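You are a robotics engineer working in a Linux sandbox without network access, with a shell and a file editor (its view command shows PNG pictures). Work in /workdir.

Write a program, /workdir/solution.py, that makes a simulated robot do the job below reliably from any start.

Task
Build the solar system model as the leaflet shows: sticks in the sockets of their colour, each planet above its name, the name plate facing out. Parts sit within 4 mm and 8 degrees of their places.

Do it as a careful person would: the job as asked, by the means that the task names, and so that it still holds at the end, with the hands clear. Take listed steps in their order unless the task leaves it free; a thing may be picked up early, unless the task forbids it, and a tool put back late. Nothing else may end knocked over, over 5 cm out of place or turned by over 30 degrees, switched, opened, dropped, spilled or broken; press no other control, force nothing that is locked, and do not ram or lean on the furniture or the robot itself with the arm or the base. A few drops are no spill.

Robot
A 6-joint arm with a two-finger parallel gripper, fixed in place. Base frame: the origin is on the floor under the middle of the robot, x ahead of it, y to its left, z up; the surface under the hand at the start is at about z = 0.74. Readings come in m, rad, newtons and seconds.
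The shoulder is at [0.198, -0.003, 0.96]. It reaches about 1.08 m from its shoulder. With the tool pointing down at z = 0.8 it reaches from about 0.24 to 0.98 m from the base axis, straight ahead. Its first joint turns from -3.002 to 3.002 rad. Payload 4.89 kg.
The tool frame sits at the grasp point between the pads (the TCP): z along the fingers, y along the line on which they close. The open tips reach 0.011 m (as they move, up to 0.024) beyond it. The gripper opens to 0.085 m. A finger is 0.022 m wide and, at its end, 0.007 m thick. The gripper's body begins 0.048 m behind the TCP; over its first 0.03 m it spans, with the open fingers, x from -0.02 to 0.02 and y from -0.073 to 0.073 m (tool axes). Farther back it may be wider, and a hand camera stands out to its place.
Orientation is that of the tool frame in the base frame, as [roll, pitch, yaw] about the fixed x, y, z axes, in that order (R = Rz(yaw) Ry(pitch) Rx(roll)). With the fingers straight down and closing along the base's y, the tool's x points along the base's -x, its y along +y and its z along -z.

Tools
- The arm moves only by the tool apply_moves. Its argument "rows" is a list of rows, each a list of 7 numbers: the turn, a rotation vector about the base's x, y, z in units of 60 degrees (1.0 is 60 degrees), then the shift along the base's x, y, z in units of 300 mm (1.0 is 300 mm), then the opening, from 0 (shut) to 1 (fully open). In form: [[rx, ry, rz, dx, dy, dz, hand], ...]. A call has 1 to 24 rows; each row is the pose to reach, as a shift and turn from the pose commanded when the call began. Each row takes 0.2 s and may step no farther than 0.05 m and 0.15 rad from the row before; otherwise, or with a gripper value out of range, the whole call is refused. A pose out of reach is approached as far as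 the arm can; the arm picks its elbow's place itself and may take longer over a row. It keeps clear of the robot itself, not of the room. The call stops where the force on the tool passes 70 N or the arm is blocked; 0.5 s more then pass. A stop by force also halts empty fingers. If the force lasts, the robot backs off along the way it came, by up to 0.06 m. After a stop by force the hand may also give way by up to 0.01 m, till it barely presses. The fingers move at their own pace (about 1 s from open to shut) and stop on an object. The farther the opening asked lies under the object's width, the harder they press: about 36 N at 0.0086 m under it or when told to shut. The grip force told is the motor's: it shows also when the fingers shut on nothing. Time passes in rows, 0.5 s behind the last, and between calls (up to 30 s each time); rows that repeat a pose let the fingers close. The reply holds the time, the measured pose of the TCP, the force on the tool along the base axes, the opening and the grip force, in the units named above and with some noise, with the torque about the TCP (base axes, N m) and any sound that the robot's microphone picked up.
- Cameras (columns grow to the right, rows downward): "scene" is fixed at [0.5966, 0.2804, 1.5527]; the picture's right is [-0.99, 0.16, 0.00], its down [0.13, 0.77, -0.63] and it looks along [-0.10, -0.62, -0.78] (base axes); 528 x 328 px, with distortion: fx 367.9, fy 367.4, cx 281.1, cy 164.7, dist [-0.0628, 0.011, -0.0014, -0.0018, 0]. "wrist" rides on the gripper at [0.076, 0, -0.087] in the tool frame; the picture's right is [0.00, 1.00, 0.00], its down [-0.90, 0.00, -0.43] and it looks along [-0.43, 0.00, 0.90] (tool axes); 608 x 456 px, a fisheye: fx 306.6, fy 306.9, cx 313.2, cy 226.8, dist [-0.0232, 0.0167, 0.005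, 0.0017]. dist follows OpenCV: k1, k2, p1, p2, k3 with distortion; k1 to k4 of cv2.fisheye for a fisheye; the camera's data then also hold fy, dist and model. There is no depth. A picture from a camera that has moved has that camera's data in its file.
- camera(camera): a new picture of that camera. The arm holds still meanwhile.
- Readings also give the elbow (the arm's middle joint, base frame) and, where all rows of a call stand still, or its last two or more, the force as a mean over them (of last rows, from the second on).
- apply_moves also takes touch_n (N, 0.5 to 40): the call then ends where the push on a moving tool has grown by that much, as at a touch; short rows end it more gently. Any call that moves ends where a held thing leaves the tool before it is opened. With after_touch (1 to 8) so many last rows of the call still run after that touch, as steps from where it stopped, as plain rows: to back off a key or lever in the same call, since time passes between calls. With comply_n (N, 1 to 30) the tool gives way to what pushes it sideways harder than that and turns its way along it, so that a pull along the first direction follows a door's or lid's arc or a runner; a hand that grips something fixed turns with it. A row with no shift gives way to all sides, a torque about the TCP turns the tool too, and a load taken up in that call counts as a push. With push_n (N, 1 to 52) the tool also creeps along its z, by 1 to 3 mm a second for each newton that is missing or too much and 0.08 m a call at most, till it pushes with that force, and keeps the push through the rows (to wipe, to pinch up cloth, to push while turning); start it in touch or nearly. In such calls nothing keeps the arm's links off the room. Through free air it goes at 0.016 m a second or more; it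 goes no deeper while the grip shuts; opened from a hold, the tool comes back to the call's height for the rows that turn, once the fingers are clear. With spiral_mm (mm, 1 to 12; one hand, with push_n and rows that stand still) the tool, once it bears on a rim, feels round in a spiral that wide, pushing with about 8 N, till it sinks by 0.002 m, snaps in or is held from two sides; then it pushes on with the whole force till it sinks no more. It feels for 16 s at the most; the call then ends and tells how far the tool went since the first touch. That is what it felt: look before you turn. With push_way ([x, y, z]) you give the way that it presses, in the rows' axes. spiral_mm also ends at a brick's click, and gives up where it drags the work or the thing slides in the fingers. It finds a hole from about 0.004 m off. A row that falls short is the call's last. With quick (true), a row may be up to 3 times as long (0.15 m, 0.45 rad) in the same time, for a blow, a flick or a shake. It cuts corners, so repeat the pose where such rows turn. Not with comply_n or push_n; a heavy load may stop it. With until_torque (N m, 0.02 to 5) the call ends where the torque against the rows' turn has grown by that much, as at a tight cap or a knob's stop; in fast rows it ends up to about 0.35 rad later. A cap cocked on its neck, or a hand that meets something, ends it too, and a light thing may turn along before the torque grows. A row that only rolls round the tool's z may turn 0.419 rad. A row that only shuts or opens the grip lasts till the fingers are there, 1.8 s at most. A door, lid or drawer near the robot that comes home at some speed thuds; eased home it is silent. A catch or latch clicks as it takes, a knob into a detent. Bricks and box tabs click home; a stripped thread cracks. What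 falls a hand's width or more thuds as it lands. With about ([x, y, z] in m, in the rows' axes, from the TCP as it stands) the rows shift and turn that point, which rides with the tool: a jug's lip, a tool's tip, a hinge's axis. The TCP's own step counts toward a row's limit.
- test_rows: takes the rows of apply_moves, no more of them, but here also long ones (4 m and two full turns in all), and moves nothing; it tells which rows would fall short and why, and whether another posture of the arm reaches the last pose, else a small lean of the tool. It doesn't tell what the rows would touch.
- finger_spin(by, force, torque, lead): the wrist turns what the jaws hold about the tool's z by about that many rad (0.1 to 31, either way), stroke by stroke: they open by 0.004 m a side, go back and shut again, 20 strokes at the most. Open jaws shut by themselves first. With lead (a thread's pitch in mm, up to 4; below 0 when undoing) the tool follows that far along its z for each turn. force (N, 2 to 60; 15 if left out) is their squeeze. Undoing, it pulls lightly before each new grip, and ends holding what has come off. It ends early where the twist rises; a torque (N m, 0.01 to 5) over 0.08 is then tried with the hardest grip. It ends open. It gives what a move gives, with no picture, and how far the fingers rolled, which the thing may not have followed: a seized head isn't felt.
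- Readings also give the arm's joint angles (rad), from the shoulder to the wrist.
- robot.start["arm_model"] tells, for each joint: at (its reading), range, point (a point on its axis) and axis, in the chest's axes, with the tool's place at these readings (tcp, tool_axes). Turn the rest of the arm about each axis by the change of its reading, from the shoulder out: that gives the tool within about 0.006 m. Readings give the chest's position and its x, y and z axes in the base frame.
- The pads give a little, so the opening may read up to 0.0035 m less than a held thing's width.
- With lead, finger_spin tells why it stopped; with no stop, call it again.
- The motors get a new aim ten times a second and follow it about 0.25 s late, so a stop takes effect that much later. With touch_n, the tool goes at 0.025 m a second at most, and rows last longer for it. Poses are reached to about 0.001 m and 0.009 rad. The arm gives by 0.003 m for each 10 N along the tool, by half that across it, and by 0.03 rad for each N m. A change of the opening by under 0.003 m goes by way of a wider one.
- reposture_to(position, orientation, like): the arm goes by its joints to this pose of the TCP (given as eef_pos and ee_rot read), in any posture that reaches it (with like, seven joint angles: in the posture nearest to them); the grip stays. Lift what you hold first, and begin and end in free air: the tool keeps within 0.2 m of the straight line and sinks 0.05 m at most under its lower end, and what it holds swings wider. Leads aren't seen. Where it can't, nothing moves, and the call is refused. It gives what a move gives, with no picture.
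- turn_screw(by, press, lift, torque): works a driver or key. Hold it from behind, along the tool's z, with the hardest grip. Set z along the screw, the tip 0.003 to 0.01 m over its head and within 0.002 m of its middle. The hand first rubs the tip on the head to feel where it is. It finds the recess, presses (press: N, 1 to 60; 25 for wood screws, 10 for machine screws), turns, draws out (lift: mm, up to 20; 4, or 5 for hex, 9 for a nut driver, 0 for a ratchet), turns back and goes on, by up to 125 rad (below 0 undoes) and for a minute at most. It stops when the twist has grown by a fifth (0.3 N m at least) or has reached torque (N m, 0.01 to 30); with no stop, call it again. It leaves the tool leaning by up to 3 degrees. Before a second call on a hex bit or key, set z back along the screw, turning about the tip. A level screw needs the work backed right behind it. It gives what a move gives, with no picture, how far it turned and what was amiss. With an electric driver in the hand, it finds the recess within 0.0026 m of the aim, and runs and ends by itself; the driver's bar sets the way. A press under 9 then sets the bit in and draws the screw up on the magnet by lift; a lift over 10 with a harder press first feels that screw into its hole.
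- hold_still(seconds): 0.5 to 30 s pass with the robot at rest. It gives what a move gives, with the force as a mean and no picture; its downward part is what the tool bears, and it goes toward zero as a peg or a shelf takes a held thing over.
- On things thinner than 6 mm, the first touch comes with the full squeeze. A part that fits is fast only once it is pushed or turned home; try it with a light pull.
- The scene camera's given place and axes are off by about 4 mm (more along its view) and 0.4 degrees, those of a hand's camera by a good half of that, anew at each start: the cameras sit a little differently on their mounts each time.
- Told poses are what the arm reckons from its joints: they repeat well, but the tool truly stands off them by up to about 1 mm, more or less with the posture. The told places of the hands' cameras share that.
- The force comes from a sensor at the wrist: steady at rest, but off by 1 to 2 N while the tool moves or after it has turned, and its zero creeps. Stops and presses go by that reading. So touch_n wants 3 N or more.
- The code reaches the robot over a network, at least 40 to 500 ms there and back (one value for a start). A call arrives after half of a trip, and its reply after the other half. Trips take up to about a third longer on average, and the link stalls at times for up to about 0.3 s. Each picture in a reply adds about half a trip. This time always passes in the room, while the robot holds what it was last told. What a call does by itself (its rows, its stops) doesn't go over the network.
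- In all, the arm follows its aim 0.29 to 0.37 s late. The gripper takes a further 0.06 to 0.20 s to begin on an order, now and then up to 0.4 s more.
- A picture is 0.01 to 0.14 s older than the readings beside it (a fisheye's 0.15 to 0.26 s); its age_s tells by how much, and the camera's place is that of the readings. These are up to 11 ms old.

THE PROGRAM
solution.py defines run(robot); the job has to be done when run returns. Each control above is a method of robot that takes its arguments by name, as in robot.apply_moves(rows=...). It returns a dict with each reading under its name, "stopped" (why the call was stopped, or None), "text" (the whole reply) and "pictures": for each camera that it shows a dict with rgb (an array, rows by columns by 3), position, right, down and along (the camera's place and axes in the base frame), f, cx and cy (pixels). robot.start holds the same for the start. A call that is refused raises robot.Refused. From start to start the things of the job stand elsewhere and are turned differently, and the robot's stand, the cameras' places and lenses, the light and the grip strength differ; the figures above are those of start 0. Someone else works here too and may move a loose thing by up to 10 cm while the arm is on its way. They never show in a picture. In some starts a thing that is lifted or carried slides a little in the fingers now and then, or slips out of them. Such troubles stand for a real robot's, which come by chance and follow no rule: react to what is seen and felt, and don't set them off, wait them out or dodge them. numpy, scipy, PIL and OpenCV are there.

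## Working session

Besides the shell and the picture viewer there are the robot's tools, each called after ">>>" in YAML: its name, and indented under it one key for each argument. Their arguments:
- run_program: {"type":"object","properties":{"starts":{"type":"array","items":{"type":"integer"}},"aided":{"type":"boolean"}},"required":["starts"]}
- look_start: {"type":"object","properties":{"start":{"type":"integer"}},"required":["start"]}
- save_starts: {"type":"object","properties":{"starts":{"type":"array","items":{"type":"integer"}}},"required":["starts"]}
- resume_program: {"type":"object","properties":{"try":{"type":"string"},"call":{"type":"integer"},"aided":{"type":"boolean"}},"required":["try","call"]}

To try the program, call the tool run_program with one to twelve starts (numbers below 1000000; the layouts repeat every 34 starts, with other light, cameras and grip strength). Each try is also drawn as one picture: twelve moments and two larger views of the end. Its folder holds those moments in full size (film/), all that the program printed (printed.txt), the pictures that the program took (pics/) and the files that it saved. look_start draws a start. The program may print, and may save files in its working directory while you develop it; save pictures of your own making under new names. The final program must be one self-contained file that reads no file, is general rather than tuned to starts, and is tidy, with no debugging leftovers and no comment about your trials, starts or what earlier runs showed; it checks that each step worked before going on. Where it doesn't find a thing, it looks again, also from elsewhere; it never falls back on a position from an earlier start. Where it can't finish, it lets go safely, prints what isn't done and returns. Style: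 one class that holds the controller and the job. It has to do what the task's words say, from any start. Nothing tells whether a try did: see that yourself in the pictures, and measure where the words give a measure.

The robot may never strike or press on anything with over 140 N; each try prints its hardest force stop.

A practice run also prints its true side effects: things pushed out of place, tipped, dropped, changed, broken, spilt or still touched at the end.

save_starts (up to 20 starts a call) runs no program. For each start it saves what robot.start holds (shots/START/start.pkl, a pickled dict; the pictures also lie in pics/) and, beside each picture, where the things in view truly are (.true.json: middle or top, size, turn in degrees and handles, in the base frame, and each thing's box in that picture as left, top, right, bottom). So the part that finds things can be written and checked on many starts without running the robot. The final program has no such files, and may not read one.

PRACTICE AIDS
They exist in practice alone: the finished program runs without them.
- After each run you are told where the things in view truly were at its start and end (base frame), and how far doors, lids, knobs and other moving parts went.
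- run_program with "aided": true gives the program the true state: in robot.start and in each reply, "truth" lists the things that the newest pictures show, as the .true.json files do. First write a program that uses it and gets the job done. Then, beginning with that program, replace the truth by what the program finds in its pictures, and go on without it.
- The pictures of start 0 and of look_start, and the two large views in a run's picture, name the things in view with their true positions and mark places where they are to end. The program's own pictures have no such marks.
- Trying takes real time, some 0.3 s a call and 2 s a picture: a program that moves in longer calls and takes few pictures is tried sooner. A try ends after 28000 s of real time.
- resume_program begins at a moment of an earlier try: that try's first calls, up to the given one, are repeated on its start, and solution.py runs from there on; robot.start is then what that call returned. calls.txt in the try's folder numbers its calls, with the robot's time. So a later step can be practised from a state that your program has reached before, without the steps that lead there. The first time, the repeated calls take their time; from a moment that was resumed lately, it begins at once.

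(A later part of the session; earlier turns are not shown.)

```bash
cd /workdir && cat src/40_vision.py src/50_survey.py
```

```text
    # ------------------------------------------------------------------ pictures

    def look(self, camera="wrist"):
        return self.make_view(self.robot.camera(camera=camera)["pictures"][camera], camera == "wrist")

    def make_view(self, picture, on_hand):
        rgb = picture["rgb"].astype(np.float32)
        logs = np.log(cv2.GaussianBlur(rgb, (0, 0), 1.0) + 6)
        view = Bag(lens=picture, on_hand=on_hand, tool=(self.position, self.axes), maps={},
                   sharp=cv2.GaussianBlur(rgb, (0, 0), 0.6), chroma=logs[..., [0, 2]] - logs[..., [1]], light=logs.mean(2),
                   free=np.zeros(rgb.shape[:2], np.float32))
        view.free[3:-3, 3:-3] = 1
        view.grain = np.median(np.linalg.norm(np.diff(view.sharp[60:260:2, 150:450], axis=1), axis=2))
        if on_hand:
            self.mask_hand(view, self.reading["finger_gap"])
        return view

    def mask_hand(self, view, gap):
        """Marks the fingers, the palm and the dark corners as telling nothing."""
        y, z = gap / 2, self.finger_reach(gap)
        pad = [(0.011, y, z), (0.011, y + 0.008, z), (0.011, y + 0.015, z - 0.013), (0.011, y + 0.015, z - 0.04), (0.011, y, z - 0.04)]
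        links = [(0.0195, y + 0.001, z - 0.04), (0.0195, y + 0.032, z - 0.042), (0.0195, 0.075, -0.06),
                 (0.0195, 0.075, -0.09), (0.0195, 0.007, -0.08)]
        palm = [(0.021, 0.0, -0.053), (0.021, 0.025, -0.053), (0.03, 0.04, -0.075), (0.03, 0.04, -0.1), (0.03, 0.0, -0.1)]
        for shape in (pad, links, palm):
            for side in (1, -1):
                spots = np.vstack([np.array(shape) * [face, side, 1] for face in (1, -1)])
                pixels = self.project(view, view.tool[0] + spots @ view.tool[1].T)
                cv2.fillConvexPoly(view.free, cv2.convexHull(pixels.round().astype(np.int32)), 0)
        rows, columns = np.indices(view.free.shape)
        view.free[np.hypot(columns - view.lens["cx"], rows - view.lens["cy"]) > 1.03 * view.lens["f"]] = 0

    def camera_pose(self, view, mount=None):
        """The camera's place and axes, with the hand camera's mounting error taken out."""
        lens = view.lens
        eye, frame = np.array(lens["position"], float), np.array([lens["right"], lens["down"], lens["along"]], float).T
        if not view.on_hand:
            return eye, frame
        mount, tool = self.mount if mount is None else mount, view.tool[1]
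        return eye + tool @ mount[:3], self.turn(tool @ mount[3:]) @ frame

    def project(self, view, points, mount=None):
        eye, frame = self.camera_pose(view, mount)
        x, y, z = np.moveaxis((points - eye) @ frame, -1, 0)
        lens, k = view.lens, view.lens["dist"]
        if lens["model"] == "fisheye":
            radius = np.hypot(x, y) + 1e-12
            angle = np.arctan2(radius, z)
            square = angle * angle
            scale = angle * (1 + square * (k[0] + square * (k[1] + square * (k[2] + square * k[3])))) / radius
            u, v = x * scale, y * scale
        else:
            x, y = x / np.maximum(z, 1e-3), y / np.maximum(z, 1e-3)
            square = np.minimum(x * x + y * y, 2.0)
            scale = 1 + square * (k[0] + square * (k[1] + square * k[4]))
            u = x * scale + 2 * k[2] * x * y + k[3] * (square + 2 * x * x)
            v = y * scale + 2 * k[3] * x * y + k[2] * (square + 2 * y * y)
        return np.stack([lens["f"] * u + lens["cx"], lens["fy"] * v + lens["cy"]], -1)

    @staticmethod
    def sample(image, pixels, method=cv2.INTER_LINEAR):
        """The image's values at pixels of shape (n, 2) or (n, m, 2); 0 outside it."""
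        grid = np.clip(pixels, -10, 5000).astype(np.float32)
        values = cv2.remap(image, grid if grid.ndim == 3 else grid[None], None, method)
        return values if grid.ndim == 3 else values[0]

    def likeness(self, view, colour):
        """How much each pixel looks like the colour, from 0 to 1. "foreign" is any colour but those of the surfaces."""
        if colour not in view.maps:
            chroma = view.chroma - self.tint

            def bell(name, along=0.25, across=0.13):
                wanted = np.array(COLOURS[name], np.float32)
                size = np.linalg.norm(wanted)
                u, v = wanted / size if size else (1.0, 0.0)
                paler, aside = size - chroma[..., 0] * u - chroma[..., 1] * v, chroma[..., 1] * u - chroma[..., 0] * v
                if size > VIVID:
                    paler = np.maximum(paler, -0.35 * paler)
                return np.exp(-0.5 * ((paler / (0.028 + along * size)) ** 2 + (aside / (0.028 + across * size)) ** 2))

            surfaces = [name for name in ("table", "wood", "navy") if name != colour]
            if colour == "foreign":
                like = np.prod([(1 - bell(name, 0.15, 0.06)) ** 2 for name in surfaces], axis=0)
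            else:
                like = np.maximum(bell(colour), bell(SECOND_SHADE.get(colour, colour)))
                like = like * np.prod([1 - bell(name, 0.06, 0.02) for name in surfaces], axis=0)
            view.maps[colour] = like.astype(np.float32)
        return view.maps[colour]

    def evidence(self, views, colour, points):
        """The likeness at points of shape (n, m, 3), over the views that show them; near views count most."""
        total, weights = 0.0, 1e-3
        for view in views:
            pixels = self.project(view, points)
            weight = self.sample(view.free, pixels) / ((points - self.camera_pose(view)[0]) ** 2).sum(-1)
            total, weights = total + weight * self.sample(self.likeness(view, colour), pixels), weights + weight
        return (total / weights).astype(np.float32)

    @staticmethod
    def plane(centre, count, step, z):
        offsets = np.arange(-count, count + 1) * step
        x, y = np.meshgrid(centre[0] + offsets, centre[1] + offsets, indexing="ij")
        return np.stack([x, y, np.full_like(x, z)], -1)

    def search(self, views, marks, centre, span, yaws, step, wanted=1, allowed=None):
        """Slides a pattern over the table. Marks are (colour, weight, points).

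        Gives the best few (pose, score). With allowed, a test of places, heights count from the ground."""
        count = int(span / step)
        border = int(max(np.hypot(*spots[:, :2].T).max() for _, _, spots in marks) / step) + 2
        dots = [((colour, round(z / 0.004) * 0.004), weight / len(spots), (x, y)) for colour, weight, spots in marks for x, y, z in spots]
        layers = {}
        for colour, z in {dot[0] for dot in dots}:
            points = self.plane(centre, 2 * (count + border), step / 2, z)
            points[..., 2] += self.ground(points) if allowed else 0
            layers[colour, z] = cv2.GaussianBlur(self.evidence(views, colour, points), (0, 0), 1.0)[::2, ::2].copy()
        places, size = self.plane(centre, count, step, TABLE_Z), 2 * count + 1
        best, best_yaw = np.full((size, size), -9.0), np.zeros((size, size))
        for yaw in yaws:
            cells = np.round([dot[2] for dot in dots] @ self.spin(yaw)[:2, :2].T / step).astype(int) + border
            score = sum(weight * layers[layer][i:i + size, j:j + size] for (layer, weight, _), (i, j) in zip(dots, cells))
            best_yaw[score > best] = yaw
            best = np.maximum(best, score)
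        if allowed:
            best[~allowed(places)] = -9
        found = []
        for _ in range(wanted):
            cell = np.unravel_index(best.argmax(), best.shape)
            found.append((np.array([*places[cell][:2], best_yaw[cell], 0.0]), best[cell]))
            best[np.linalg.norm(places - places[cell], axis=2) < 0.025] = -9
        return found

    @staticmethod
    def in_sight(eye, points, spheres):
        """Which of the points can be seen from the eye past the spheres."""
        rays, spots = points - eye, spheres[:, :3] - eye
        lengths = np.linalg.norm(rays, axis=1, keepdims=True)
        along = (rays / lengths) @ spots.T
        hit = ((spots ** 2).sum(1) - along ** 2 < spheres[:, 3] ** 2) & (along > 0) & (along < lengths)
        return ~hit.any(1)

    def find_edges(self, view, outline, colour, reach, mount, spheres):
        """For each point of an outline, the best edge within so many pixels along its normal.

        Rows of (pixel, normal, visible, found, how much more the inside has the colour than the outside)."""
        pixels = self.project(view, outline[:, :3], mount)
        tangent = self.unit(self.project(view, outline[:, :3] + 1e-4 * outline[:, 3:6], mount) - pixels)
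        normal = np.column_stack([-tangent[:, 1], tangent[:, 0]])
        steps = np.arange(-np.ceil(reach) - 1, np.ceil(reach) + 1.1, 0.5)
        strip = pixels[:, None] + steps[:, None] * normal[:, None]
        profile = self.sample(view.sharp, strip, cv2.INTER_CUBIC)
        slope = np.linalg.norm(profile[:, 2:] - profile[:, :-2], axis=-1)
        steps, strip = steps[1:-1], strip[:, 1:-1]
        merit = np.sqrt(slope) * np.exp(-0.3 * (steps / reach) ** 2)
        contrast = np.zeros_like(merit)
        if colour:
            like, shift = self.likeness(view, colour), 2.2 * normal[:, None]
            contrast = self.sample(like, strip - shift) - self.sample(like, strip + shift)
            merit *= 0.15 + np.clip(contrast, 0, 1)
        peak = (slope[:, 1:-1] >= slope[:, :-2]) & (slope[:, 1:-1] >= slope[:, 2:])
        rows, best = np.arange(len(pixels)), 1 + np.argmax(merit[:, 1:-1] * peak, 1)
        before, at, after = (slope[rows, best + k] for k in (-1, 0, 1))
        offset = steps[best] + 0.25 * np.clip((before - after) / np.minimum(before - 2 * at + after, -1e-6), -1, 1)
        shown = outline[:, 6] * (np.minimum(*(self.sample(view.free, pixels + k * normal) for k in (-2.5, 2.5))) > 0.9)
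        if spheres is not None:
            shown *= self.in_sight(self.camera_pose(view)[0], outline[:, :3], spheres)
        found = shown * peak.any(1) * np.clip(at / view.grain - 1.2, 0, 1)
        return np.column_stack([pixels + offset[:, None] * normal, normal, shown, found, contrast[:, len(steps) // 2]])

    def fit(self, views, shape, guess, spread, reach, spheres=None, with_mount=False):
        """Fits shape(values, eye) -> [(outline, colour)] to the edges in the views, past the spheres.

        The guess may be off by about reach. With with_mount, the last six values are the camera's mounting
        error. Gives the values, the share of the visible outline that lies on edges, and its colour contrast."""
        guess, spread = np.array(guess, float), np.array(spread, float)
        values = guess.copy()

        def outlines(x):
            mount = x[-6:] if with_mount else None
            return [(view, shape(x, self.camera_pose(view, mount)[0]), mount) for view in views]

        def misses(x):
            pixels = np.vstack([self.project(view, np.vstack([outline[:, :3] for outline, _ in pieces]), mount)
                                for view, pieces, mount in outlines(x)])
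            return ((pixels - edges[:, :2]) * edges[:, 2:4]).sum(1)

        for share in (1, 0.7, 0.45, 0.25, 0.1, 0):
            edges, scales = [], []
            for view, pieces, mount in outlines(values):
                distance = np.linalg.norm(pieces[0][0][:, :3].mean(0) - self.camera_pose(view)[0])
                pixels = 2 + share * min(reach * view.lens["f"] / distance, 30)
                for outline, colour in pieces:
                    edges.append(self.find_edges(view, outline, colour, pixels, mount, spheres))
                    scales.append(np.full(len(outline), 0.2 * pixels))
            edges, scales = np.vstack(edges), np.concatenate(scales)
            miss = misses(values)
            slopes = [(misses(values + nudge) - miss) * 100 for nudge in np.diag(spread) / 100]
            swelling = np.full(len(miss), 0.3)
            slopes, change = np.column_stack([*slopes, swelling]), np.zeros(len(values) + 1)
            for _ in range(8):
                weights = edges[:, 5] / (1 + ((miss + slopes @ change) / scales) ** 2)
                change = -np.linalg.solve(slopes.T @ (slopes * weights[:, None]) + np.eye(len(change)),
                                          slopes.T @ (weights * miss) + np.append((values - guess) / spread, 0))
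            values = values + change[:-1] * spread
        hits, visible = edges[:, 5] * (np.abs(miss + slopes @ change) < 0.8), max(edges[:, 4].sum(), 12)
        return Bag(values=values, share=hits.sum() / visible, contrast=edges[:, 4] @ edges[:, 6] / visible)
    # ------------------------------------------------------------------ the things on the table

    def thing_marks(self, name):
        """The pattern of colours by which a thing is found."""
        def rim(size, z, count=8):
            return self.polygon(self.corners(*size, z), count)[:, :3]

        def circle(centre, radius, count):
            return self.arc(np.array(centre, float), UP, radius, count)[:, :3]

        if name == "base":
            marks = [("navy", 1, circle([0, 0, DISC_Z], 0.123, 24)), ("navy", -1, circle([0, 0, DISC_Z], 0.152, 24))]
            return marks + [(colour, 0.25, np.array([self.socket_spot(n, RIM_Z - 0.004) for n in SOCKETS if SOCKETS[n][2] == colour]))
                            for colour in ("red", "yellow", "green", "blue")]
        if name == "leaflet":
            sheet = [("paper", 0.25, self.leaflet_spots(np.linspace(-0.2, 0.2, 9), up)) for up in (0.008, 0.285)]
            sheet += [("paper", 0.25, self.leaflet_spots([-0.11, 0.02, 0.06, 0.18], 0.045))]
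            discs = [("navy", 0.4, self.leaflet_spots([-0.06, -0.03, 0.10, 0.125], 0.035)),
                     ("navy", 0.4, self.leaflet_spots([-0.18, -0.15, -0.09, 0.0, 0.08, 0.16], 0.205))]
            return sheet + discs + [("table", 0.3, np.column_stack([np.linspace(-0.2, 0.2, 9), np.full((9, 2), (-0.015, TABLE_Z))]))]
        size = np.array(SIZES[name])
        if name == "table":
            return [("table", weight, rim(size + grown, TABLE_Z, 14)) for weight, grown in ((0.5, -0.3), (1.5, -0.04), (-2.5, 0.04), (-1, 0.2))]
        if name == "bin":
            return [("paper", 0.6, rim(size - 0.02, BIN_Z)), ("table", -0.4, rim(size - 0.02, BIN_Z)),
                    ("paper", -0.3, rim(size + 0.05, BIN_Z)), ("cloth", 0.6, rim(size / 3, 0.81, 3))]
        marks = [("wood", 1, rim(size - 0.02, BOARD_Z)), ("wood", -1, rim(size + 0.02, BOARD_Z))]
        if name == "tray":
            return marks + [("cream", 0.25, circle([0, PEDESTAL_Y, 0.76], 0.025, 10))]
        return marks + [(colour, 0.15, np.array([[x, y, 0.785] for c, x, y in CUPS if c == colour]))
                        for colour in ("red", "yellow", "green", "blue")]

    def thing_outline(self, name, pose, eye):
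        if name == "base":
            pieces = [(self.arc(self.place_in(pose, [0, 0, DISC_Z]), UP, DISC_RADIUS, 100), "navy")]
            filled = [part.seat for part in self.parts if part.done]
            rims = []
            for socket in SOCKETS:
                top, extra = self.place_in(pose, self.socket_spot(socket, RIM_Z)), 0.002 * (socket == "Sun")
                if socket in filled:
                    rims.append(self.rod_outline(top - 0.02 * UP, top, 0.009 + 1.5 * extra, eye, 5, (False, False)))
                else:
                    rims += [self.arc(top, UP, 0.0051 + extra, 12), self.arc(top, UP, 0.009 + 1.5 * extra, 10, top - eye, 1.4)]
            return pieces + [(np.vstack(rims), None)]
        if name == "leaflet":
            corners = self.leaflet_spots(np.array([-1, 1, 1, -1]) * LEAFLET_WIDTH / 2, np.array([0, 0, 1, 1]) * LEAFLET_HEIGHT)
            return [(self.polygon(self.place_in(pose, corners), 25), "paper")]
        z, colour = dict(table=(TABLE_Z, "table"), bin=(BIN_Z, "paper")).get(name, (BOARD_Z, "wood"))
        return [(self.polygon(self.place_in(pose, self.corners(*SIZES[name], z)), 25), colour)]

    def fit_thing(self, name, views, pose, reach):
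        return self.fit(views, lambda x, eye: self.thing_outline(name, x, eye), pose, [0.01, 0.01, 0.05, 0.0003], reach)

    def find_thing(self, name, views, centre, span, yaws=np.radians(np.arange(0, 360, 4))):
        """Searches for a thing around a place, first coarsely, and notes its pose. Tells whether it was found."""
        marks = self.thing_marks(name)
        (pose, _), = self.search(views, marks, centre, span, yaws, 0.02 if name == "table" else 0.01)
        (pose, score), = self.search(views, marks, pose, 0.024, pose[2] + np.radians(np.arange(-8, 8.1, 1)), 0.004)
        fit = self.fit_thing(name, views, pose, 0.008)
        self.note("find", name, fit.values, score, fit.share)
        if score < 0.35:
            return False
        self.things[name] = fit.values
        return True

    def bearing(self, spot):
        return np.arctan2(*(spot[:2] - self.arm.hub[:2])[::-1])

    def view_from_above(self, spot):
        """A picture of a spot from high up, as near over it as the arm reaches."""
        heading, distance = self.bearing(spot), np.linalg.norm(spot[:2] - self.arm.hub[:2])
        for radius in np.clip(distance + 0.03, (0.36, 0.45, 0.45), (0.8, 0.72, 0.6)):
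            position = np.append(self.arm.hub[:2] + radius * self.spin(heading)[:2, 0], OVERVIEW_Z)
            if self.travel(position, self.downward(heading, np.clip(2.2 * (distance + 0.03 - radius), 0, 0.5) - 0.2)):
                break
        return self.look()

    def overview(self):
        """Pictures of the whole table top."""
        spots = [(-0.33, -0.15, 0), (-0.02, -0.22, 0), (0.15, 0.02, 0), (0.44, 0.06, 0), (0.4, -0.22, 0)]
        spots = self.place_in(self.things["table"], spots)
        if np.linalg.norm(spots[-1, :2] - self.position[:2]) < np.linalg.norm(spots[0, :2] - self.position[:2]):
            spots = spots[::-1]
        return [self.view_from_above(spot) for spot in spots]

    def table_tint(self, views):
        """The colour that the table around the base has in these views."""
        spots = self.arc(self.place_in(self.things["base"], [0, 0, TABLE_Z]), UP, DISC_RADIUS + 0.03, 300)[:, :3]
        seen = [self.project(view, spots) for view in views]
        tints = np.vstack([self.sample(view.chroma, pixels)[self.sample(view.free, pixels) > 0.9]
                           for view, pixels in zip(views, seen)])
        tint = np.array(TABLE_TINT)
        for reach in (0.15, 0.1, 0.06, 0.04):
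            near = np.linalg.norm(tints - tint, axis=1) < reach
            tint = np.median(tints[near], 0) if near.sum() > 10 else tint
        return tint.astype(np.float32)

    def balance_colours(self, views):
        """Takes the table's colour in the hand camera as the reference for all others, and matches the scene camera to it."""
        self.tint = self.table_tint([view for view in views if view.on_hand])
        for view in views:
            view.chroma += 0 if view.on_hand else self.tint - self.table_tint([view])
            view.maps.clear()

    def calibrate(self):
        """Looks at the base with the hand turned several ways, which tells how the camera sits on the hand."""
        centre = self.place_in(self.things["base"], [0, 0, 0.88])
        away = self.bearing(centre) - 0.25
        views = []
        for turn, pitch, rise in ((2.6, 0, 0), (1.3, 0, 0.04), (0, 0, 0), (0, -0.4, 0.08), (-1.3, 0, 0), (-2.6, 0, 0.04)):
            axes = self.downward(away + turn, pitch)
            if self.travel(centre + rise * UP - 0.01 * axes[:, 0], axes):
                views.append(self.look())
        if len(views) < 3:
            return False
        self.balance_colours(views)
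        spread = [0.005, 0.005, 0.02, 0.0004] + [0.003] * 3 + [0.005] * 3
        fit = self.fit(views, lambda x, eye: self.thing_outline("base", x, eye),
                       np.append(self.things["base"], self.mount), spread, 0.005, with_mount=True)
        self.note("calibrate", fit.values, fit.share, self.tint)
        if fit.share < 0.6:
            return False
        self.things["base"], self.mount = fit.values[:4], fit.values[4:]
        return True

    def survey(self):
        """Finds the table, the base and the other large things. Gives pictures of the whole table, or None."""
        self.rise()
        views = [self.look("scene"), self.look()]
        for bearing in (None, -0.6, 0.4, -1.5, 1.3):
            if bearing is not None:
                views.append(self.view_from_above(self.arm.hub + 0.55 * self.spin(bearing)[:, 0]))
            if self.find_thing("base", views, np.array([0.45, 0.0]), 0.75):
                break
        else:
            return None
        base = self.things["base"]
        views.append(self.view_from_above(base))
        if not self.find_thing("base", views[-1:], base, 0.15):
            return None
        self.balance_colours(views)
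        if not self.find_thing("table", views, base, 0.45, np.radians(np.arange(0, 180, 3))):
            return None
        if self.local("table", self.arm.hub)[1] > 0:
            self.things["table"][2] += np.pi
        views = self.overview()
        self.find_thing("table", views, self.things["table"], 0.1, self.things["table"][2:3])
        table = self.things["table"]
        if not all([self.find_thing(name, views, table, 0.6) for name in ("base", "rack", "tray", "leaflet")]):
            return None
        self.find_thing("bin", views, table, 0.6, table[2] + np.radians([-8, -4, 0, 4, 8, 82, 86, 90, 94, 98]))
        if not self.calibrate():
            return None
        for view in views:
            view.maps.clear()
        for name in ("rack", "tray", "leaflet"):
            self.things[name] = self.fit_thing(name, views, self.things[name], 0.004).values
        return views
```

```bash
cd /workdir && cat src/60_parts.py src/62_axis.py; cat dev.py; cat fin.py ed.py mk.sh sm.sh pl.sh natsol.py
```

```text
    # ------------------------------------------------------------------ finding and measuring the parts

    def list_parts(self):
        """The parts in the order of the leaflet. Those that the kit keeps in a holder are expected there."""
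        cups = {colour: [(x, y) for c, x, y in CUPS if c == colour] for colour in STICKS}
        rack, tray = self.things["rack"], self.things["tray"]

        def part(kind, name, colour, seat, radius, half, centre=None, axes=np.eye(3)):
            return Bag(kind=kind, name=name, colour=colour, seat=seat, radius=radius, half=half, centre=centre, axes=axes,
                       views=[], not_at=[], kept=centre is not None, doubted=False, done=False)

        def stick(seat):
            colour = SOCKETS[seat][2]
            radius, length = STICKS[colour]
            centre = self.place_in(rack, [*cups[colour].pop(), BOARD_Z + length / 2])
            return part("stick", f"{colour} stick of {seat}", colour, seat, radius, length / 2, centre)

        def ball(seat):
            colour, radius, _ = BALLS[seat]
            return part("ball", seat, colour, seat, radius, np.sqrt(radius ** 2 - FLAT_RADIUS ** 2))

        planets = ("Mars", "Mercury", "Earth", "Venus", "Saturn", "Jupiter", "Neptune", "Uranus")
        ring = part("ring", "ring", "cream", "Saturn", RING_OUTER, RING_THICKNESS / 2, self.place_in(tray, [0, PEDESTAL_Y, 0.7585]))
        plate = part("plate", "name plate", "white", None, PLATE[0] / 2, PLATE[2] / 2,
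                     self.place_in(rack, [0, HOLDER_Y, BOARD_Z + PLATE[2] / 2]), self.spin(rack[2]))
        return [*map(stick, planets), *map(ball, planets), ring, stick("Sun"), ball("Sun"), plate]

    def part_outline(self, part, centre, axes, eye):
        axis = axes[:, 2]
        if part.kind == "stick":
            half = (part.half - STICK_BEVEL) * axis
            return self.rod_outline(centre - half, centre + half, 0.95 * part.radius, eye, 20)
        if part.kind == "plate":
            outline = self.box_outline(centre, axes, PLATE, np.where((eye - part.centre) @ part.axes > 0, 1, -1))
            if part.kept or part.done:
                outline[:, 6] = outline[:, 2] > centre[2] - 0.002
            return outline
        facing = axis if (eye - part.centre) @ part.axes[:, 2] > 0 else -axis
        if part.kind == "ring":
            far = centre - eye
            return np.vstack([self.arc(centre + part.half * facing, facing, RING_OUTER, 24, far, 1.5),
                              self.arc(centre - part.half * facing, facing, RING_OUTER, 24, -far, 1.5),
                              self.arc(centre + part.half * facing, -facing, RING_INNER, 16, -far, 1.5)])
        outline = self.ball_outline(centre, part.radius, eye)
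        if part.name != "Saturn":
            return outline
        middle = centre - COLLAR_DROP * axis
        collar = self.arc(middle, facing, COLLAR_RADIUS, 48)
        rays = self.unit(outline[:, :3] - eye)
        crossings = eye + rays * ((middle - eye) @ axis / (rays @ axis + 1e-9))[:, None]
        outline[:, 6] = np.linalg.norm(crossings - middle, axis=1) > COLLAR_RADIUS
        collar[:, 6] = self.in_sight(eye, 2 * collar[:, :3] - eye, np.array([[*centre, part.radius]]))
        return np.vstack([outline, collar])

    def fit_part(self, part, views, shift, turn=(1e-3, 1e-3, 1e-3), reach=0.004, frame=np.eye(3), pivot=None):
        """A copy of the part, fitted to the views. It may shift along the frame's axes and turn about them by so much."""
        pivot = part.centre if pivot is None else pivot

        def pose(x):
            change = self.turn(frame @ x[3:])
            return pivot + change @ (part.centre - pivot) + frame @ x[:3], change @ part.axes

        spheres = self.obstacles(part.name)
        apart = np.linalg.norm(spheres[:, :3] - part.centre, axis=1)
        spheres = spheres[(apart < 0.2) & (spheres[:, 2] > part.centre[2] - max(part.half, part.radius))]
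        fit = self.fit(views, lambda x, eye: [(self.part_outline(part, *pose(x), eye), part.colour)],
                       np.zeros(6), [*shift, *turn], reach, spheres)
        centre, axes = pose(fit.values)
        return self.altered(part, centre=centre, axes=axes, share=fit.share, contrast=fit.contrast)

    def part_patterns(self, part):
        """The ways in which a part may lie, lean or stand: (marks, height of its centre over the ground, axes, yaws to try)."""
        radius, colour = part.radius, part.colour

        def circle(size, count=12, height=0.0):
            return self.arc(height * UP, UP, size, count)[:, :3]

        def rim(width, height):
            return self.polygon(self.corners(width, height, 0), 7)[:, [0, 2, 1]]

        if part.kind == "ball":
            inner, outer = circle(0.7 * radius, 12, radius), circle(radius + 0.007, 20, radius)
            marks = [(colour, 0.3, circle(0.35 * radius, 12, radius)), (colour, 0.7, inner), (colour, -1, outer),
                     ("foreign", 0.2, inner), ("foreign", -0.3, outer)]
            return [(marks, radius - 0.0005, np.eye(3), [0])]
        if part.kind == "ring":
            inner, outer = circle(0.025, 20), np.vstack([circle(0.035, 20), circle(0.013)])
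        elif part.kind == "plate":
            inner, outer = rim(0.06, 0.024), rim(0.08, 0.044)
        else:
            inner = np.linspace(-0.9, 0.9, 9)[:, None] * part.half * UP
            outer = np.vstack([inner + [side * (radius + 0.006), 0, 0] for side in (1, -1)] + [inner[::8] * 1.3] * 2)
        patterns = []
        for tilt in np.radians([0, 25, 47, 68, 90]):
            axes = self.turn([tilt, 0, 0])
            height = self.height_of(part, axes)
            marks = [(colour, weight, spots @ axes.T + height * UP) for weight, spots in ((1, inner), (-1, outer))]
            patterns.append((marks, height, axes, np.radians(np.arange(0, 360, 8))))
        return patterns

    def height_of(self, part, axes):
        """How high a part's centre is over its lowest point."""
        spheres = self.part_spheres(self.altered(part, centre=np.zeros(3), axes=axes))
        return (spheres[:, 3] - spheres[:, 2]).max()

    def unexplained(self, view, part):
        """The view without the other parts, the sockets, the leaflet and the bin."""
        spheres = self.obstacles(part.name, "rack", "tray")
        spheres = spheres[np.abs(spheres[:, 2] + spheres[:, 3] - DISC_Z) > 1e-3 + abs(self.things["base"][3])]
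        eye, frame = self.camera_pose(view)
        spheres = spheres[self.unit(spheres[:, :3] - eye) @ frame[:, 2] > 0.3]
        sizes = 1.1 * view.lens["f"] * spheres[:, 3] / np.linalg.norm(spheres[:, :3] - eye, axis=1) + 1
        free = view.free.copy()
        for (u, v), size in zip(self.project(view, spheres[:, :3]), sizes):
            cv2.circle(free, (round(u), round(v)), round(size), 0, -1)
        return self.altered(view, free=free)

    def peg_at(self, spot):
        """The top of the tray's peg at this spot, or None."""
        pegs = self.place_in(self.things["tray"], [(x, y, PEG_Z) for x, y in PEGS])
        return next((peg for peg in pegs if np.linalg.norm(peg[:2] - spot[:2]) < 0.009), None)

    def on_cups(self, ball):
        """The centres that a ball would have on each of the rack's cups."""
        heights = {colour: CUP_Z + np.sqrt(ball.radius ** 2 - (radius + 0.0007) ** 2) for colour, (radius, _) in STICKS.items()}
        return self.place_in(self.things["rack"], [(x, y, heights[colour]) for colour, x, y in CUPS])

    def resting_centre(self, part, spot, height):
        """Where the centre of a part at this spot lies: at this height over the ground, or on a peg or a cup."""
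        lying = np.append(spot[:2], self.ground(spot[:3]) + height)
        if part.kind != "ball":
            return lying
        if (peg := self.peg_at(spot)) is not None:
            return peg + (part.half - BALLS[part.name][2]) * UP
        return next((centre for centre in self.on_cups(part) if np.linalg.norm(centre[:2] - spot[:2]) < 0.009), lying)

    def find_part(self, part, views, centre, span, least=0.15):
        """Searches the views for a part around a place and notes the likeliest pose. Tells whether there was one."""
        def allowed(places):
            free = self.inside("table", places) > 0.015
            for name in self.things.keys() & {"leaflet", "bin"}:
                free &= self.inside(name, places) < -0.004
            for spot in part.not_at:
                free &= np.linalg.norm(places[..., :2] - spot[:2], axis=-1) > 0.015
            return free

        masked, best = [self.unexplained(view, part) for view in views], None
        for marks, height, axes, yaws in self.part_patterns(part):
            for pose, score in self.search(masked, marks, centre, span, yaws, 0.004, 4, allowed):
                if score > 0.12:
                    guess = self.altered(part, centre=self.resting_centre(part, pose, height), axes=self.spin(pose[2]) @ axes)
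                    near = sorted(views, key=lambda view: np.linalg.norm(self.camera_pose(view)[0] - guess.centre))[:3]
                    rise, turn = (0.001, 1e-3) if part.kind == "ball" else (0.003, 0.1)
                    found = self.fit_part(guess, near, (0.005, 0.005, rise), (turn,) * 3, 0.006)
                    found.merit = found.share * (score + max(found.contrast, 0))
                    self.note("   candidate", part.name, found.centre, score, found.share, found.contrast, found.merit)
                    if best is None or found.merit > best.merit:
                        best = found
        if best is None or best.merit < least:
            return False
        part.centre, part.axes = best.centre, best.axes
        return True


    # ------------------------------------------------------------------ which way round a part lies

    @staticmethod
    def directions(count):
        """Directions spread evenly over the sphere, from the top down."""
        z, angle = 1 - (2 * np.arange(count) + 1) / count, np.pi * (3 - 5 ** 0.5) * np.arange(count)
        return np.column_stack([np.sqrt(1 - z * z) * np.cos(angle), np.sqrt(1 - z * z) * np.sin(angle), z])

    def surface(self, view, part, spots, normals):
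        """The light and colour at spots on a part, and how squarely the view shows each (0 if it is hidden)."""
        eye, pixels = self.camera_pose(view)[0], self.project(view, spots)
        facing = np.maximum((self.unit(eye - spots) * normals).sum(-1), 0) * (self.sample(view.free, pixels) > 0.9)
        spheres, ray = self.obstacles(part.name), self.unit(part.centre - eye)
        spheres = spheres[np.linalg.norm(np.cross(spheres[:, :3] - eye, ray), axis=1) < spheres[:, 3] + 1.2 * part.radius]
        facing[facing > 0] *= self.in_sight(eye, spots[facing > 0], spheres + [0, 0, 0, 0.001])
        return self.sample(view.light, pixels), self.sample(view.chroma, pixels) - self.tint, facing

    def pole_marks(self, part, views, poles):
        """For directions from a ball's centre: how much it looks like the hole there, like a white cap, and how well it is seen."""
        first = self.unit(np.cross(poles, [0.31, 0.9, 0.3]))
        angles = np.arange(8)[:, None] * np.pi / 4
        around = np.cos(angles) * first[:, None] + np.sin(angles) * np.cross(poles, first)[:, None]
        bore, poles = STICKS[SOCKETS[part.name][2]][0], poles[:, None]
        wide = min((bore + 0.004) / part.radius, 0.75)
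        normals = wide * around + np.sqrt(1 - wide ** 2) * poles
        inner = part.centre + part.half * poles + bore * around * np.tile([[0.3], [0.75]], (4, 1))
        hole, cap, shown = 0.0, 0.0, 0.0
        for view in views:
            light, chroma, facing = self.surface(view, part, inner, poles)
            light_around, chroma_around, facing_around = self.surface(view, part, part.centre + part.radius * normals, normals)
            visible = facing_around > 0.2
            weight = np.maximum(facing.min(1) - 0.25, 0) * (visible.sum(1) > 3)
            darker = light_around - light.mean(1, keepdims=True)
            change = np.linalg.norm(chroma_around - chroma.mean(1, keepdims=True), axis=2)
            bare = np.clip(2 + 8 * chroma[..., 0].mean(1), 0, 1)[:, None]
            for_hole = np.sort(np.where(visible, darker + bare * np.minimum(change, 0.5), 9), axis=1)[:, 1]
            for_cap = np.exp(-(np.linalg.norm(chroma[:, ::2] - COLOURS["white"], axis=2).mean(1) / 0.25) ** 2)
            for_cap *= np.sort(np.where(visible, change * (darker < 0), 9), axis=1)[:, 1] > 0.3
            hole, cap, shown = hole + weight * for_hole, cap + weight * for_cap, shown + weight
        return hole / (shown + 0.1), cap / (shown + 0.1), shown

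    def band_axis(self, part, views):
        """The upper pole of a ball's painted bands, and the share of the pattern on it that they explain."""
        normals, patterns = [], []
        for view in views:
            spots = self.directions(5000)
            light, chroma, facing = self.surface(view, part, part.centre + part.radius * spots, spots)
            spots, values = spots[facing > 0.4], np.column_stack([light, 1.5 * chroma])[facing > 0.4]
            if len(spots) > 200:
                x, y, z = spots.T
                smooth = np.column_stack([x ** a * y ** b * z ** c for a in range(5) for b in range(5 - a) for c in range(5 - a - b)])
                values = values - smooth @ np.linalg.lstsq(smooth, values, rcond=1e-4)[0]
                normals.append(spots)
                patterns.append(np.clip(values / values.std(), -2.5, 2.5))
        if not normals:
            return UP, 0.0
        normals, patterns = np.vstack(normals), np.vstack(patterns)

        def explained(axis):
            zones = (np.arccos(np.clip(normals @ axis, -1, 1)) / 0.06).astype(int)
            return sum((np.bincount(zones, values) ** 2 / (np.bincount(zones) + 20)).sum() for values in patterns.T)

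        axis = max(self.directions(1600)[:800], key=explained)
        axis = max(self.unit(axis + 0.06 * self.directions(60) * np.linspace(0.2, 1, 3)[:, None, None]).reshape(-1, 3), key=explained)
        return axis * np.sign(axis[2]), explained(axis) / (patterns ** 2).sum()

    def ball_axis(self, part, views):
        """The direction from a ball's hole to its top, and whether the views leave no doubt of it."""
        if self.peg_at(part.centre) is not None:
            return UP, True
        poles = self.directions(3000)[:2300]
        hole, cap, shown = self.pole_marks(part, views, poles)
        pole, share = self.band_axis(part, views) if part.name in BANDED else (UP, 0.0)
        self.note("    marks", hole.max(), -poles[hole.argmax()], cap.max(), poles[cap.argmax()], share, pole)
        if share > 0.2:
            ends = [(end, poles @ end > np.cos(0.17)) for end in (pole, -pole) if end[2] > -0.45]
            for end, near in ends:
                if hole[near].max() > 0.55:
                    return -end, True
            for end, near in ends:
                if shown[near].min() > 0.35 and hole[near].max() < 0.4:
                    return end, True
            return pole, False
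        if part.name == "Earth" and cap.max() > 0.55:
            return poles[cap.argmax()], True
        if hole.max() > 0.62:
            return -poles[hole.argmax()], True
        if len(views) == 1:
            return part.axes[:, 2], False
        over_flat = part.centre[2] - self.ground(part.centre) - part.half
        if over_flat < max(0.55 * (part.radius - part.half), 0.0012) and not part.doubted:
            return UP, False
        hidden = shown + 0.05 * poles @ part.axes[:, 2] + 9 * (np.abs(poles[:, 2] + 0.4) > 0.03)
        return -poles[hidden.argmin()], False

    def plate_axes(self, part, views):
        """The plate's axes with its text upright on the face toward -y; if no text shows, it is on a face that is not seen."""
        strip = np.array([(x, -PLATE[1] / 2, z) for x in np.linspace(-0.025, 0.025, 40) for z in (0.0045, 0.006, 0.0075)])
        ways = sorted((part.axes * signs for signs in ((1, 1, 1), (-1, -1, 1), (-1, 1, -1), (1, -1, -1))), key=lambda axes: axes[2, 2] < -0.5)
        inks = np.full(4, 0.1)
        for number, axes in enumerate(ways):
            seen = [self.surface(view, part, part.centre + strip @ axes.T, -axes[:, 1]) for view in views]
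            inks[number] = max((light[facing > 0.3].std() for light, _, facing in seen if (facing > 0.3).mean() > 0.6), default=0.1)
        self.note("    ink", inks)
        return ways[inks.argmax()]
import sys,os,time,pickle; sys.path.insert(0,'/workdir')
import numpy as np
from core import *
np.set_printoptions(precision=4,suppress=True,linewidth=200)
def fmt(w):
    if isinstance(w,(float,np.floating)): return f'{w:.4f}'
    return str(w)
class DevB(ModelBuilder):
    def __init__(s,robot):
        s.nv=0; s.t0=time.time(); os.makedirs('views',exist_ok=True); s.logf=open('log.txt','w'); super().__init__(robot)
    def note(s,*w): print(f"[{s.reading['clock']:.0f}s v{s.nv-1}]",*map(fmt,w),file=s.logf,flush=True)
    def make_view(s,picture,on_hand):
        v=super().make_view(picture,on_hand); v.id=s.nv
        rd={k:x for k,x in s.reading.items() if k not in('pictures',)}
        pickle.dump(dict(picture=picture,on_hand=on_hand,reading=rd,mount=s.mount,tint=s.tint,things=s.things,parts=s.parts,held=s.held),open(f'views/{s.nv}.pkl','wb')); s.nv+=1
        return v
    def follow(s,poses,rest=0,**o):
        ok=super().follow(poses,rest,**o)
        known=('clock','eef_pos','ee_rot','wrist_force','moment','finger_gap','gripper_force','joint angles','elbow','joints allow','chest','mean force')
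        ex=[l[:150] for l in s.reading['text'].split('\n') if not l.startswith(known) and 'as much as was asked' not in l]
        if ex: s.note('   reply',ex)
        return ok
    def reachable(s,poses):
        ok=super().reachable(poses)
        if not ok: s.note('   unreachable',poses[-1][0])
        return ok
class Off(ModelBuilder):
    """offline replay"""
    def __init__(s,run,k=None):
        s.run=run; st=pickle.load(open('/workdir/shots/0/start.pkl','rb')); super().__init__(Bag(start=st)); s.quiet=False
        if k is not None: s.state(k)
    def note(s,*w):
        if not s.quiet: print(*map(fmt,w))
    def raw(s,k): return pickle.load(open(f'/workdir/runs/{s.run}/views/{k}.pkl','rb'))
    def state(s,k):
        d=s.raw(k); s.mount,s.tint,s.things,s.parts,s.held,s.reading=d['mount'],d['tint'],d['things'],d['parts'],d['held'],d['reading']
    def view(s,k):
        d=s.raw(k); old=s.reading; s.reading=d['reading']; v=s.make_view(d['picture'],d['on_hand']); v.id=k; s.reading=old; return v
    def count(s): return len(os.listdir(f'/workdir/runs/{s.run}/views'))
    def draw(s,v,pts=(),scale=1,crop=None,mask=False):
        im=v.lens['rgb'][...,::-1].copy()
        if mask: im[v.free<0.5]=im[v.free<0.5]//2+np.array([90,0,0],'uint8')
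        im=cv2.resize(im,None,fx=scale,fy=scale,interpolation=cv2.INTER_CUBIC)
        for P in pts:
            if P.shape[1]>6: P=P[P[:,6]>0]
            for u in s.project(v,P[:,:3]): cv2.circle(im,tuple(np.clip(np.round((u+.5)*scale-.5),-99,9999).astype(int)),1 if scale>1.4 else 0,(255,0,255),-1)
        if crop is not None:
            c,w=crop; u=(s.project(v,np.array(c))+.5)*scale; im=cv2.getRectSubPix(im,(w,w),tuple(map(float,u)))
        return im
def truth_lines(t):
    return [f"{x['name']} {np.array(x['centre'])} tilt {x.get('tilt')} yaw {x.get('yaw')} z {x.get('foot_top_z')}" for x in t]
class Abort(BaseException): pass
class DevT(DevB):
    """also logs the truth nearest to the part in work"""
    cur=None; only=None; cap=1500; partcap=300; stop=True; tp=None
    def go(s,**k):
        vars(s).update(k)
        try: s.build()
        except Abort as e: print('ABORT',e); s.note('ABORT',e)
    drops={}; armed=None
    def travel(s,*a,**k):
        if s.held and s.drops.get(s.held.part.name): s.armed=s.held.part.name
        try: return super().travel(*a,**k)
        finally: s.armed=None
    def follow(s,poses,*a,**k):
        if time.time()-s.t0>s.cap: raise Abort('cap')
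        if s.tp and time.time()-s.tp>s.partcap: raise Abort('part cap')
        if s.armed:
            f=s.drops[s.armed].pop(0); s.armed=None
            if f is not None:
                far=np.array([np.linalg.norm((p[0]-poses[-1][0])[:2]) for p in poses]); n=max(1,int(np.argmax(far<=f))-1)
                head,tail=poses[:max(0,n-8)],poses[max(0,n-8):n+3]
                if head: super().follow(head)
                rows=s.rows(tail,head[-1] if head else (s.position,s.axes))
                for r in rows[min(n,8)-1:]: r[6]=min(1,(s.held.width+0.008)/FULL_GAP)
                s.reading=s.robot.apply_moves(rows=rows+[rows[-1]]*3); s.set_opening(0); s.note('DROP',s.held.part.name,s.position); return False
        return super().follow(poses,*a,**k)
    def install(s,part):
        if s.only is not None and not any(o==part.name or o==part.kind or (o==part.seat and part.kind!='ring') for o in s.only): return
        s.cur=part; s.tp=time.time(); s.note('=== install',part.name); super().install(part); s.note('=== end',part.name,part.done,'real',round(time.time()-s.t0)); s.tp=None
        if s.stop and not part.done: raise Abort('failed '+part.name)
    def look(s,camera='wrist'):
        r=s.robot.camera(camera=camera); v=s.make_view(r['pictures'][camera],camera=='wrist'); t=r.get('truth')
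        if t and s.cur is not None and s.cur.centre is not None:
            c=s.position+s.axes@s.held.centre if s.held else s.cur.centre
            k=min(t,key=lambda x:np.linalg.norm(np.array(x['centre'])-c))
            if np.linalg.norm(np.array(k['centre'])-c)<0.02 and str(k)!=getattr(s,'lastt',0): s.note('      truth',truth_lines([k])[0]); s.lastt=str(k)
        return v
import re
NAMES=dict(grey='Mercury',red='Mars',cream='Venus',blue='Earth',brown='Jupiter',yellow='Saturn',teal='Uranus')
def surveyed(run):
    """offline state right after the survey, with the overview"""
    o=Off(run); L=open(f'/workdir/runs/{run}/log.txt').read()
    m=re.search(r'v(\d+)\] calibrate \[(.*?)\] (\S+) \[(.*?)\]',L); o.state(int(m.group(1))); vals=np.array(m.group(2).split(),float)
    o.things['base'],o.mount=vals[:4],vals[4:]; o.tint=np.array(m.group(4).split(),'f4')
    k=int(re.search(r'v(\d+)\] find rack',L).group(1)); views=[o.view(j) for j in range(k-4,k+1)]
    for n in ('rack','tray'): o.things[n]=o.fit_thing(n,views,o.things[n],0.004).values
    o.parts=o.list_parts(); return o,views
def sets():
    import glob
    out=[]
    for f in sorted(glob.glob('/workdir/runs/013_*/log.txt')):
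        for m in re.finditer(r'SET (\w+) (\d+) (\d+) (\w+)',open(f).read()):
            out.append((f.split('/')[-2],m.group(1),int(m.group(2)),int(m.group(3)),None if m.group(4)=='None' else int(m.group(4))))
    return out
def allsets():
    return sets()+[('010_start0',n,a,b+1,0) for n,a,b in (('Mars',124,128),('Mercury',132,136),('Earth',140,144),('Saturn',234,238),('Jupiter',352,356),('Neptune',370,374),('Uranus',492,495),('Sun',849,853))]+[('011_start0','Saturn',53,58,0)]
"""core.py -> self-contained final program without the notes"""
import re,sys
s=open('/workdir/core.py').read()
s=re.sub(r'\n\n    def note\(self, \*what\):\n        pass\n?','\n',s)
s=re.sub(r'\n *self\.note\(.*','',s)
s=re.sub(r'\n{3,}(    [#@d])',r'\n\n\1',s)
s=re.sub(r'([^\n])\n(    # -----)',r'\1\n\n\2',s)
compile(s,'solution.py','exec'); open(sys.argv[1] if len(sys.argv)>1 else '/workdir/solution.py','w').write(s)
print(len(s.split('\n')),'lines; longest',max(map(len,s.split('\n'))))
def sub(f,a,b,n=1):
    p='/workdir/src/'+f if not f.startswith('/') else f; s=open(p).read()
    assert s.count(a)>=1,(f,a)
    assert n==0 or s.count(a)==n,(f,a,s.count(a))
    open(p,'w').write(s.replace(a,b))
def method(f,name,new):
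    """replace a whole method"""
    import re
    p='/workdir/src/'+f; s=open(p).read()
    m=re.search(r'(    @\w+\n)?    def '+name+r'\(.*?(?=\n\n+    (?:def |@|# ---|# Out)|\n*\Z)',s,re.S)
    assert m,name
    open(p,'w').write(s[:m.start()]+new.strip('\n')+s[m.end():])
#!/bin/bash
cd /workdir; cat src/[0-9]*.py > core.py; python3 -c "import core"
#!/bin/bash
# one-line summaries: time per part and unusual events
for r in "$@"; do python3 - $r <<'P'
import re,sys
L=open(f'/workdir/runs/{sys.argv[1]}/log.txt').read().split('\n'); out=[]; cur=None
for l in L:
    m=re.match(r'\[(\d+)s v(-?\d+)\] (.*)',l)
    if not m: continue
    t,w=int(m.group(1)),m.group(3)
    if w.startswith('=== install'): cur=dict(t=t,n=w[12:],g=0,sd=0,touch=0,ev=[],chk=0)
    elif cur is not None:
        if w.startswith('grip'): cur['g']+=1
        elif w.startswith('set down'): cur['sd']+=1
        elif w.startswith('  touch'): cur['touch']+=1
        elif w.startswith('check'): cur['chk']+=1
        elif w.startswith('find rack'): cur['ev'].append('look')
        elif w.split()[0] in('lost','DROP','nudge','clear','ABORT'): cur['ev'].append(w.split()[0])
        elif w.startswith('   reply') and 'touch' not in w and 'push' not in w.lower() and 'click' not in w: cur['ev'].append('R:'+w[11:50])
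        elif w.startswith('=== end'):
            ok='True' in w
            if not ok or cur['g']!=1 or cur['touch']!=1 or cur['ev'] or cur['chk']!=1: out.append(f"  {cur['n']}@{cur['t']} {t-cur['t']}s {'ok' if ok else 'FAIL'} grips{cur['g']} down{cur['sd']} touch{cur['touch']} chk{cur['chk']} {' '.join(cur['ev'])}")
            cur=None
print(sys.argv[1],t,'s'); print('\n'.join(out))
P
done
#!/bin/bash
# log of one part: pl.sh RUN NAME [nth] [lines]
awk -v N="$2" -v K="${3:-1}" 'index($0,"=== install " N){n++} n==K{print} n==K&&index($0,"=== end"){exit}' runs/$1/log.txt | grep -v "\] find \|unreachable\|candidate\|marks\|  base \|  over " | sed 's/array//; s/np.float64//; s/  */ /g' | cut -c1-175 | head -${4:-60}
import sys; sys.path.insert(0,'/workdir')
from dev import *
def run(robot):
    DevT(robot).go(cap=2600, partcap=900, stop=False)
```

```bash
cd /workdir && ls runs | tail -12; ./sm.sh $(ls runs | grep ^023); for r in $(ls runs | grep ^023); do echo == $r; grep -h "lost\|  held" runs/$r/log.txt | sed 's/  */ /g' | awk '/lost/{print} /held/{ split($0,a,"["); split(a[3],b," "); z=b[3]+0; if (z>0.002|| z<-0.002) print}' | cut -c1-160; done
```

```text
019_start41
019_start46
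020_start47
020_start50
021_start12
021_start50
022_start44
022_start58
023_start107
023_start110
023_start117
023_start58
023_start107 2077 s
  Mercury@402 188s ok grips4 down3 touch1 chk1 clear
  Jupiter@710 367s FAIL grips2 down0 touch0 chk0 R:heard: thud', 'stopped in row 14: the h lost look R:heard: thud', 'stopped in row 11: the h lost R:heard: thud, thud'] look look look look look look
  Neptune@1077 190s ok grips4 down2 touch1 chk1 R:heard: thud', 'stopped in row 9: the he lost look
  name plate@1437 208s ok grips1 down0 touch1 chk1 clear look clear look
  Jupiter@1665 166s FAIL grips0 down0 touch0 chk0 look look look look
  Jupiter@1854 200s FAIL grips0 down0 touch0 chk0 look look look look look
023_start110 1724 s
  Mercury@415 212s ok grips4 down3 touch1 chk1 
  Saturn@711 118s ok grips3 down2 touch1 chk1 
  Jupiter@829 342s ok grips6 down2 touch2 chk5 look R:stopped in row 8: the held thing left t lost look look
  Neptune@1171 200s ok grips4 down2 touch1 chk1 R:heard: thud', 'stopped in row 14: the h lost look
  name plate@1546 152s ok grips2 down0 touch1 chk1 lost R:stopped in row 1: the held thing left t look
023_start117 2163 s
  blue stick of Neptune@236 204s ok grips3 down1 touch2 chk5 look
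  blue stick of Uranus@440 140s ok grips2 down0 touch3 chk4 R:heard: thud', 'stopped in row 21: the h lost look
  Mercury@633 124s ok grips3 down2 touch1 chk1 
  Saturn@828 76s ok grips2 down1 touch1 chk1 
  white stick of Sun@1035 176s ok grips3 down1 touch1 chk1 R:heard: thud', 'stopped in row 16: the h lost look clear
  Sun@1268 235s FAIL grips1 down0 touch7 chk4 look look look look
  name plate@1503 287s ok grips4 down0 touch1 chk1 lost R:stopped in row 1: the held thing left t look lost R:stopped in row 1: the held thing left t look R:stopped in row 14: the held thing left  lost look
  Sun@1806 159s FAIL grips0 down0 touch0 chk0 look look look look look
  Sun@1985 157s FAIL grips0 down0 touch0 chk0 look look look look look
023_start58 1420 s
  Mercury@437 153s ok grips3 down2 touch1 chk1 
  Earth@590 150s ok grips3 down2 touch1 chk1 
  Venus@740 114s ok grips2 down0 touch1 chk1 look
  Saturn@854 201s ok grips4 down2 touch1 chk1 look
  Sun@1255 78s ok grips1 down0 touch2 chk1 
== 023_start107
[737s v82] lost Jupiter [ 0.3825 -0.2412 0.9278]
[806s v93] lost Jupiter [ 0.3768 -0.2594 0.9277]
[1105s v148] lost Neptune [ 0.4296 -0.266 0.9346]
== 023_start110
[908s v97] lost Jupiter [ 0.3278 -0.5698 0.9276]
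[1197s v135] lost Neptune [ 0.4334 -0.4518 0.9397]
[1591s v179] lost name plate [ 0.6811 -0.1578 0.8192]
== 023_start117
[254s v33] held [-0.0025 0.0005 0.0065] [-0.0045 -0.0403 0.0001] 0.7654 0.4213
[456s v60] lost blue stick of Uranus [ 0.4975 -0.3523 0.9626]
[1051s v138] lost white stick of Sun [ 0.6287 -0.2799 0.9978]
[1316s v175] held [-0.0003 0.0003 0.0111] [-0. -0. -0.] 0.8684 0.2856
[1544s v217] lost name plate [ 0.7049 -0.0225 0.8192]
[1619s v230] lost name plate [ 0.7048 -0.0244 0.8185]
[1696s v243] lost name plate [ 0.5666 -0.1684 0.8761]
[1778s v258] held [-0.0009 0.0004 0.0057] [ 0.0008 -0.0243 0.0018] 0.9211 0.5505
== 023_start58
[159s v21] held [-0.0012 0.0002 0.005 ] [-0.0004 -0.0365 -0. ] 0.6511 0.3356
```

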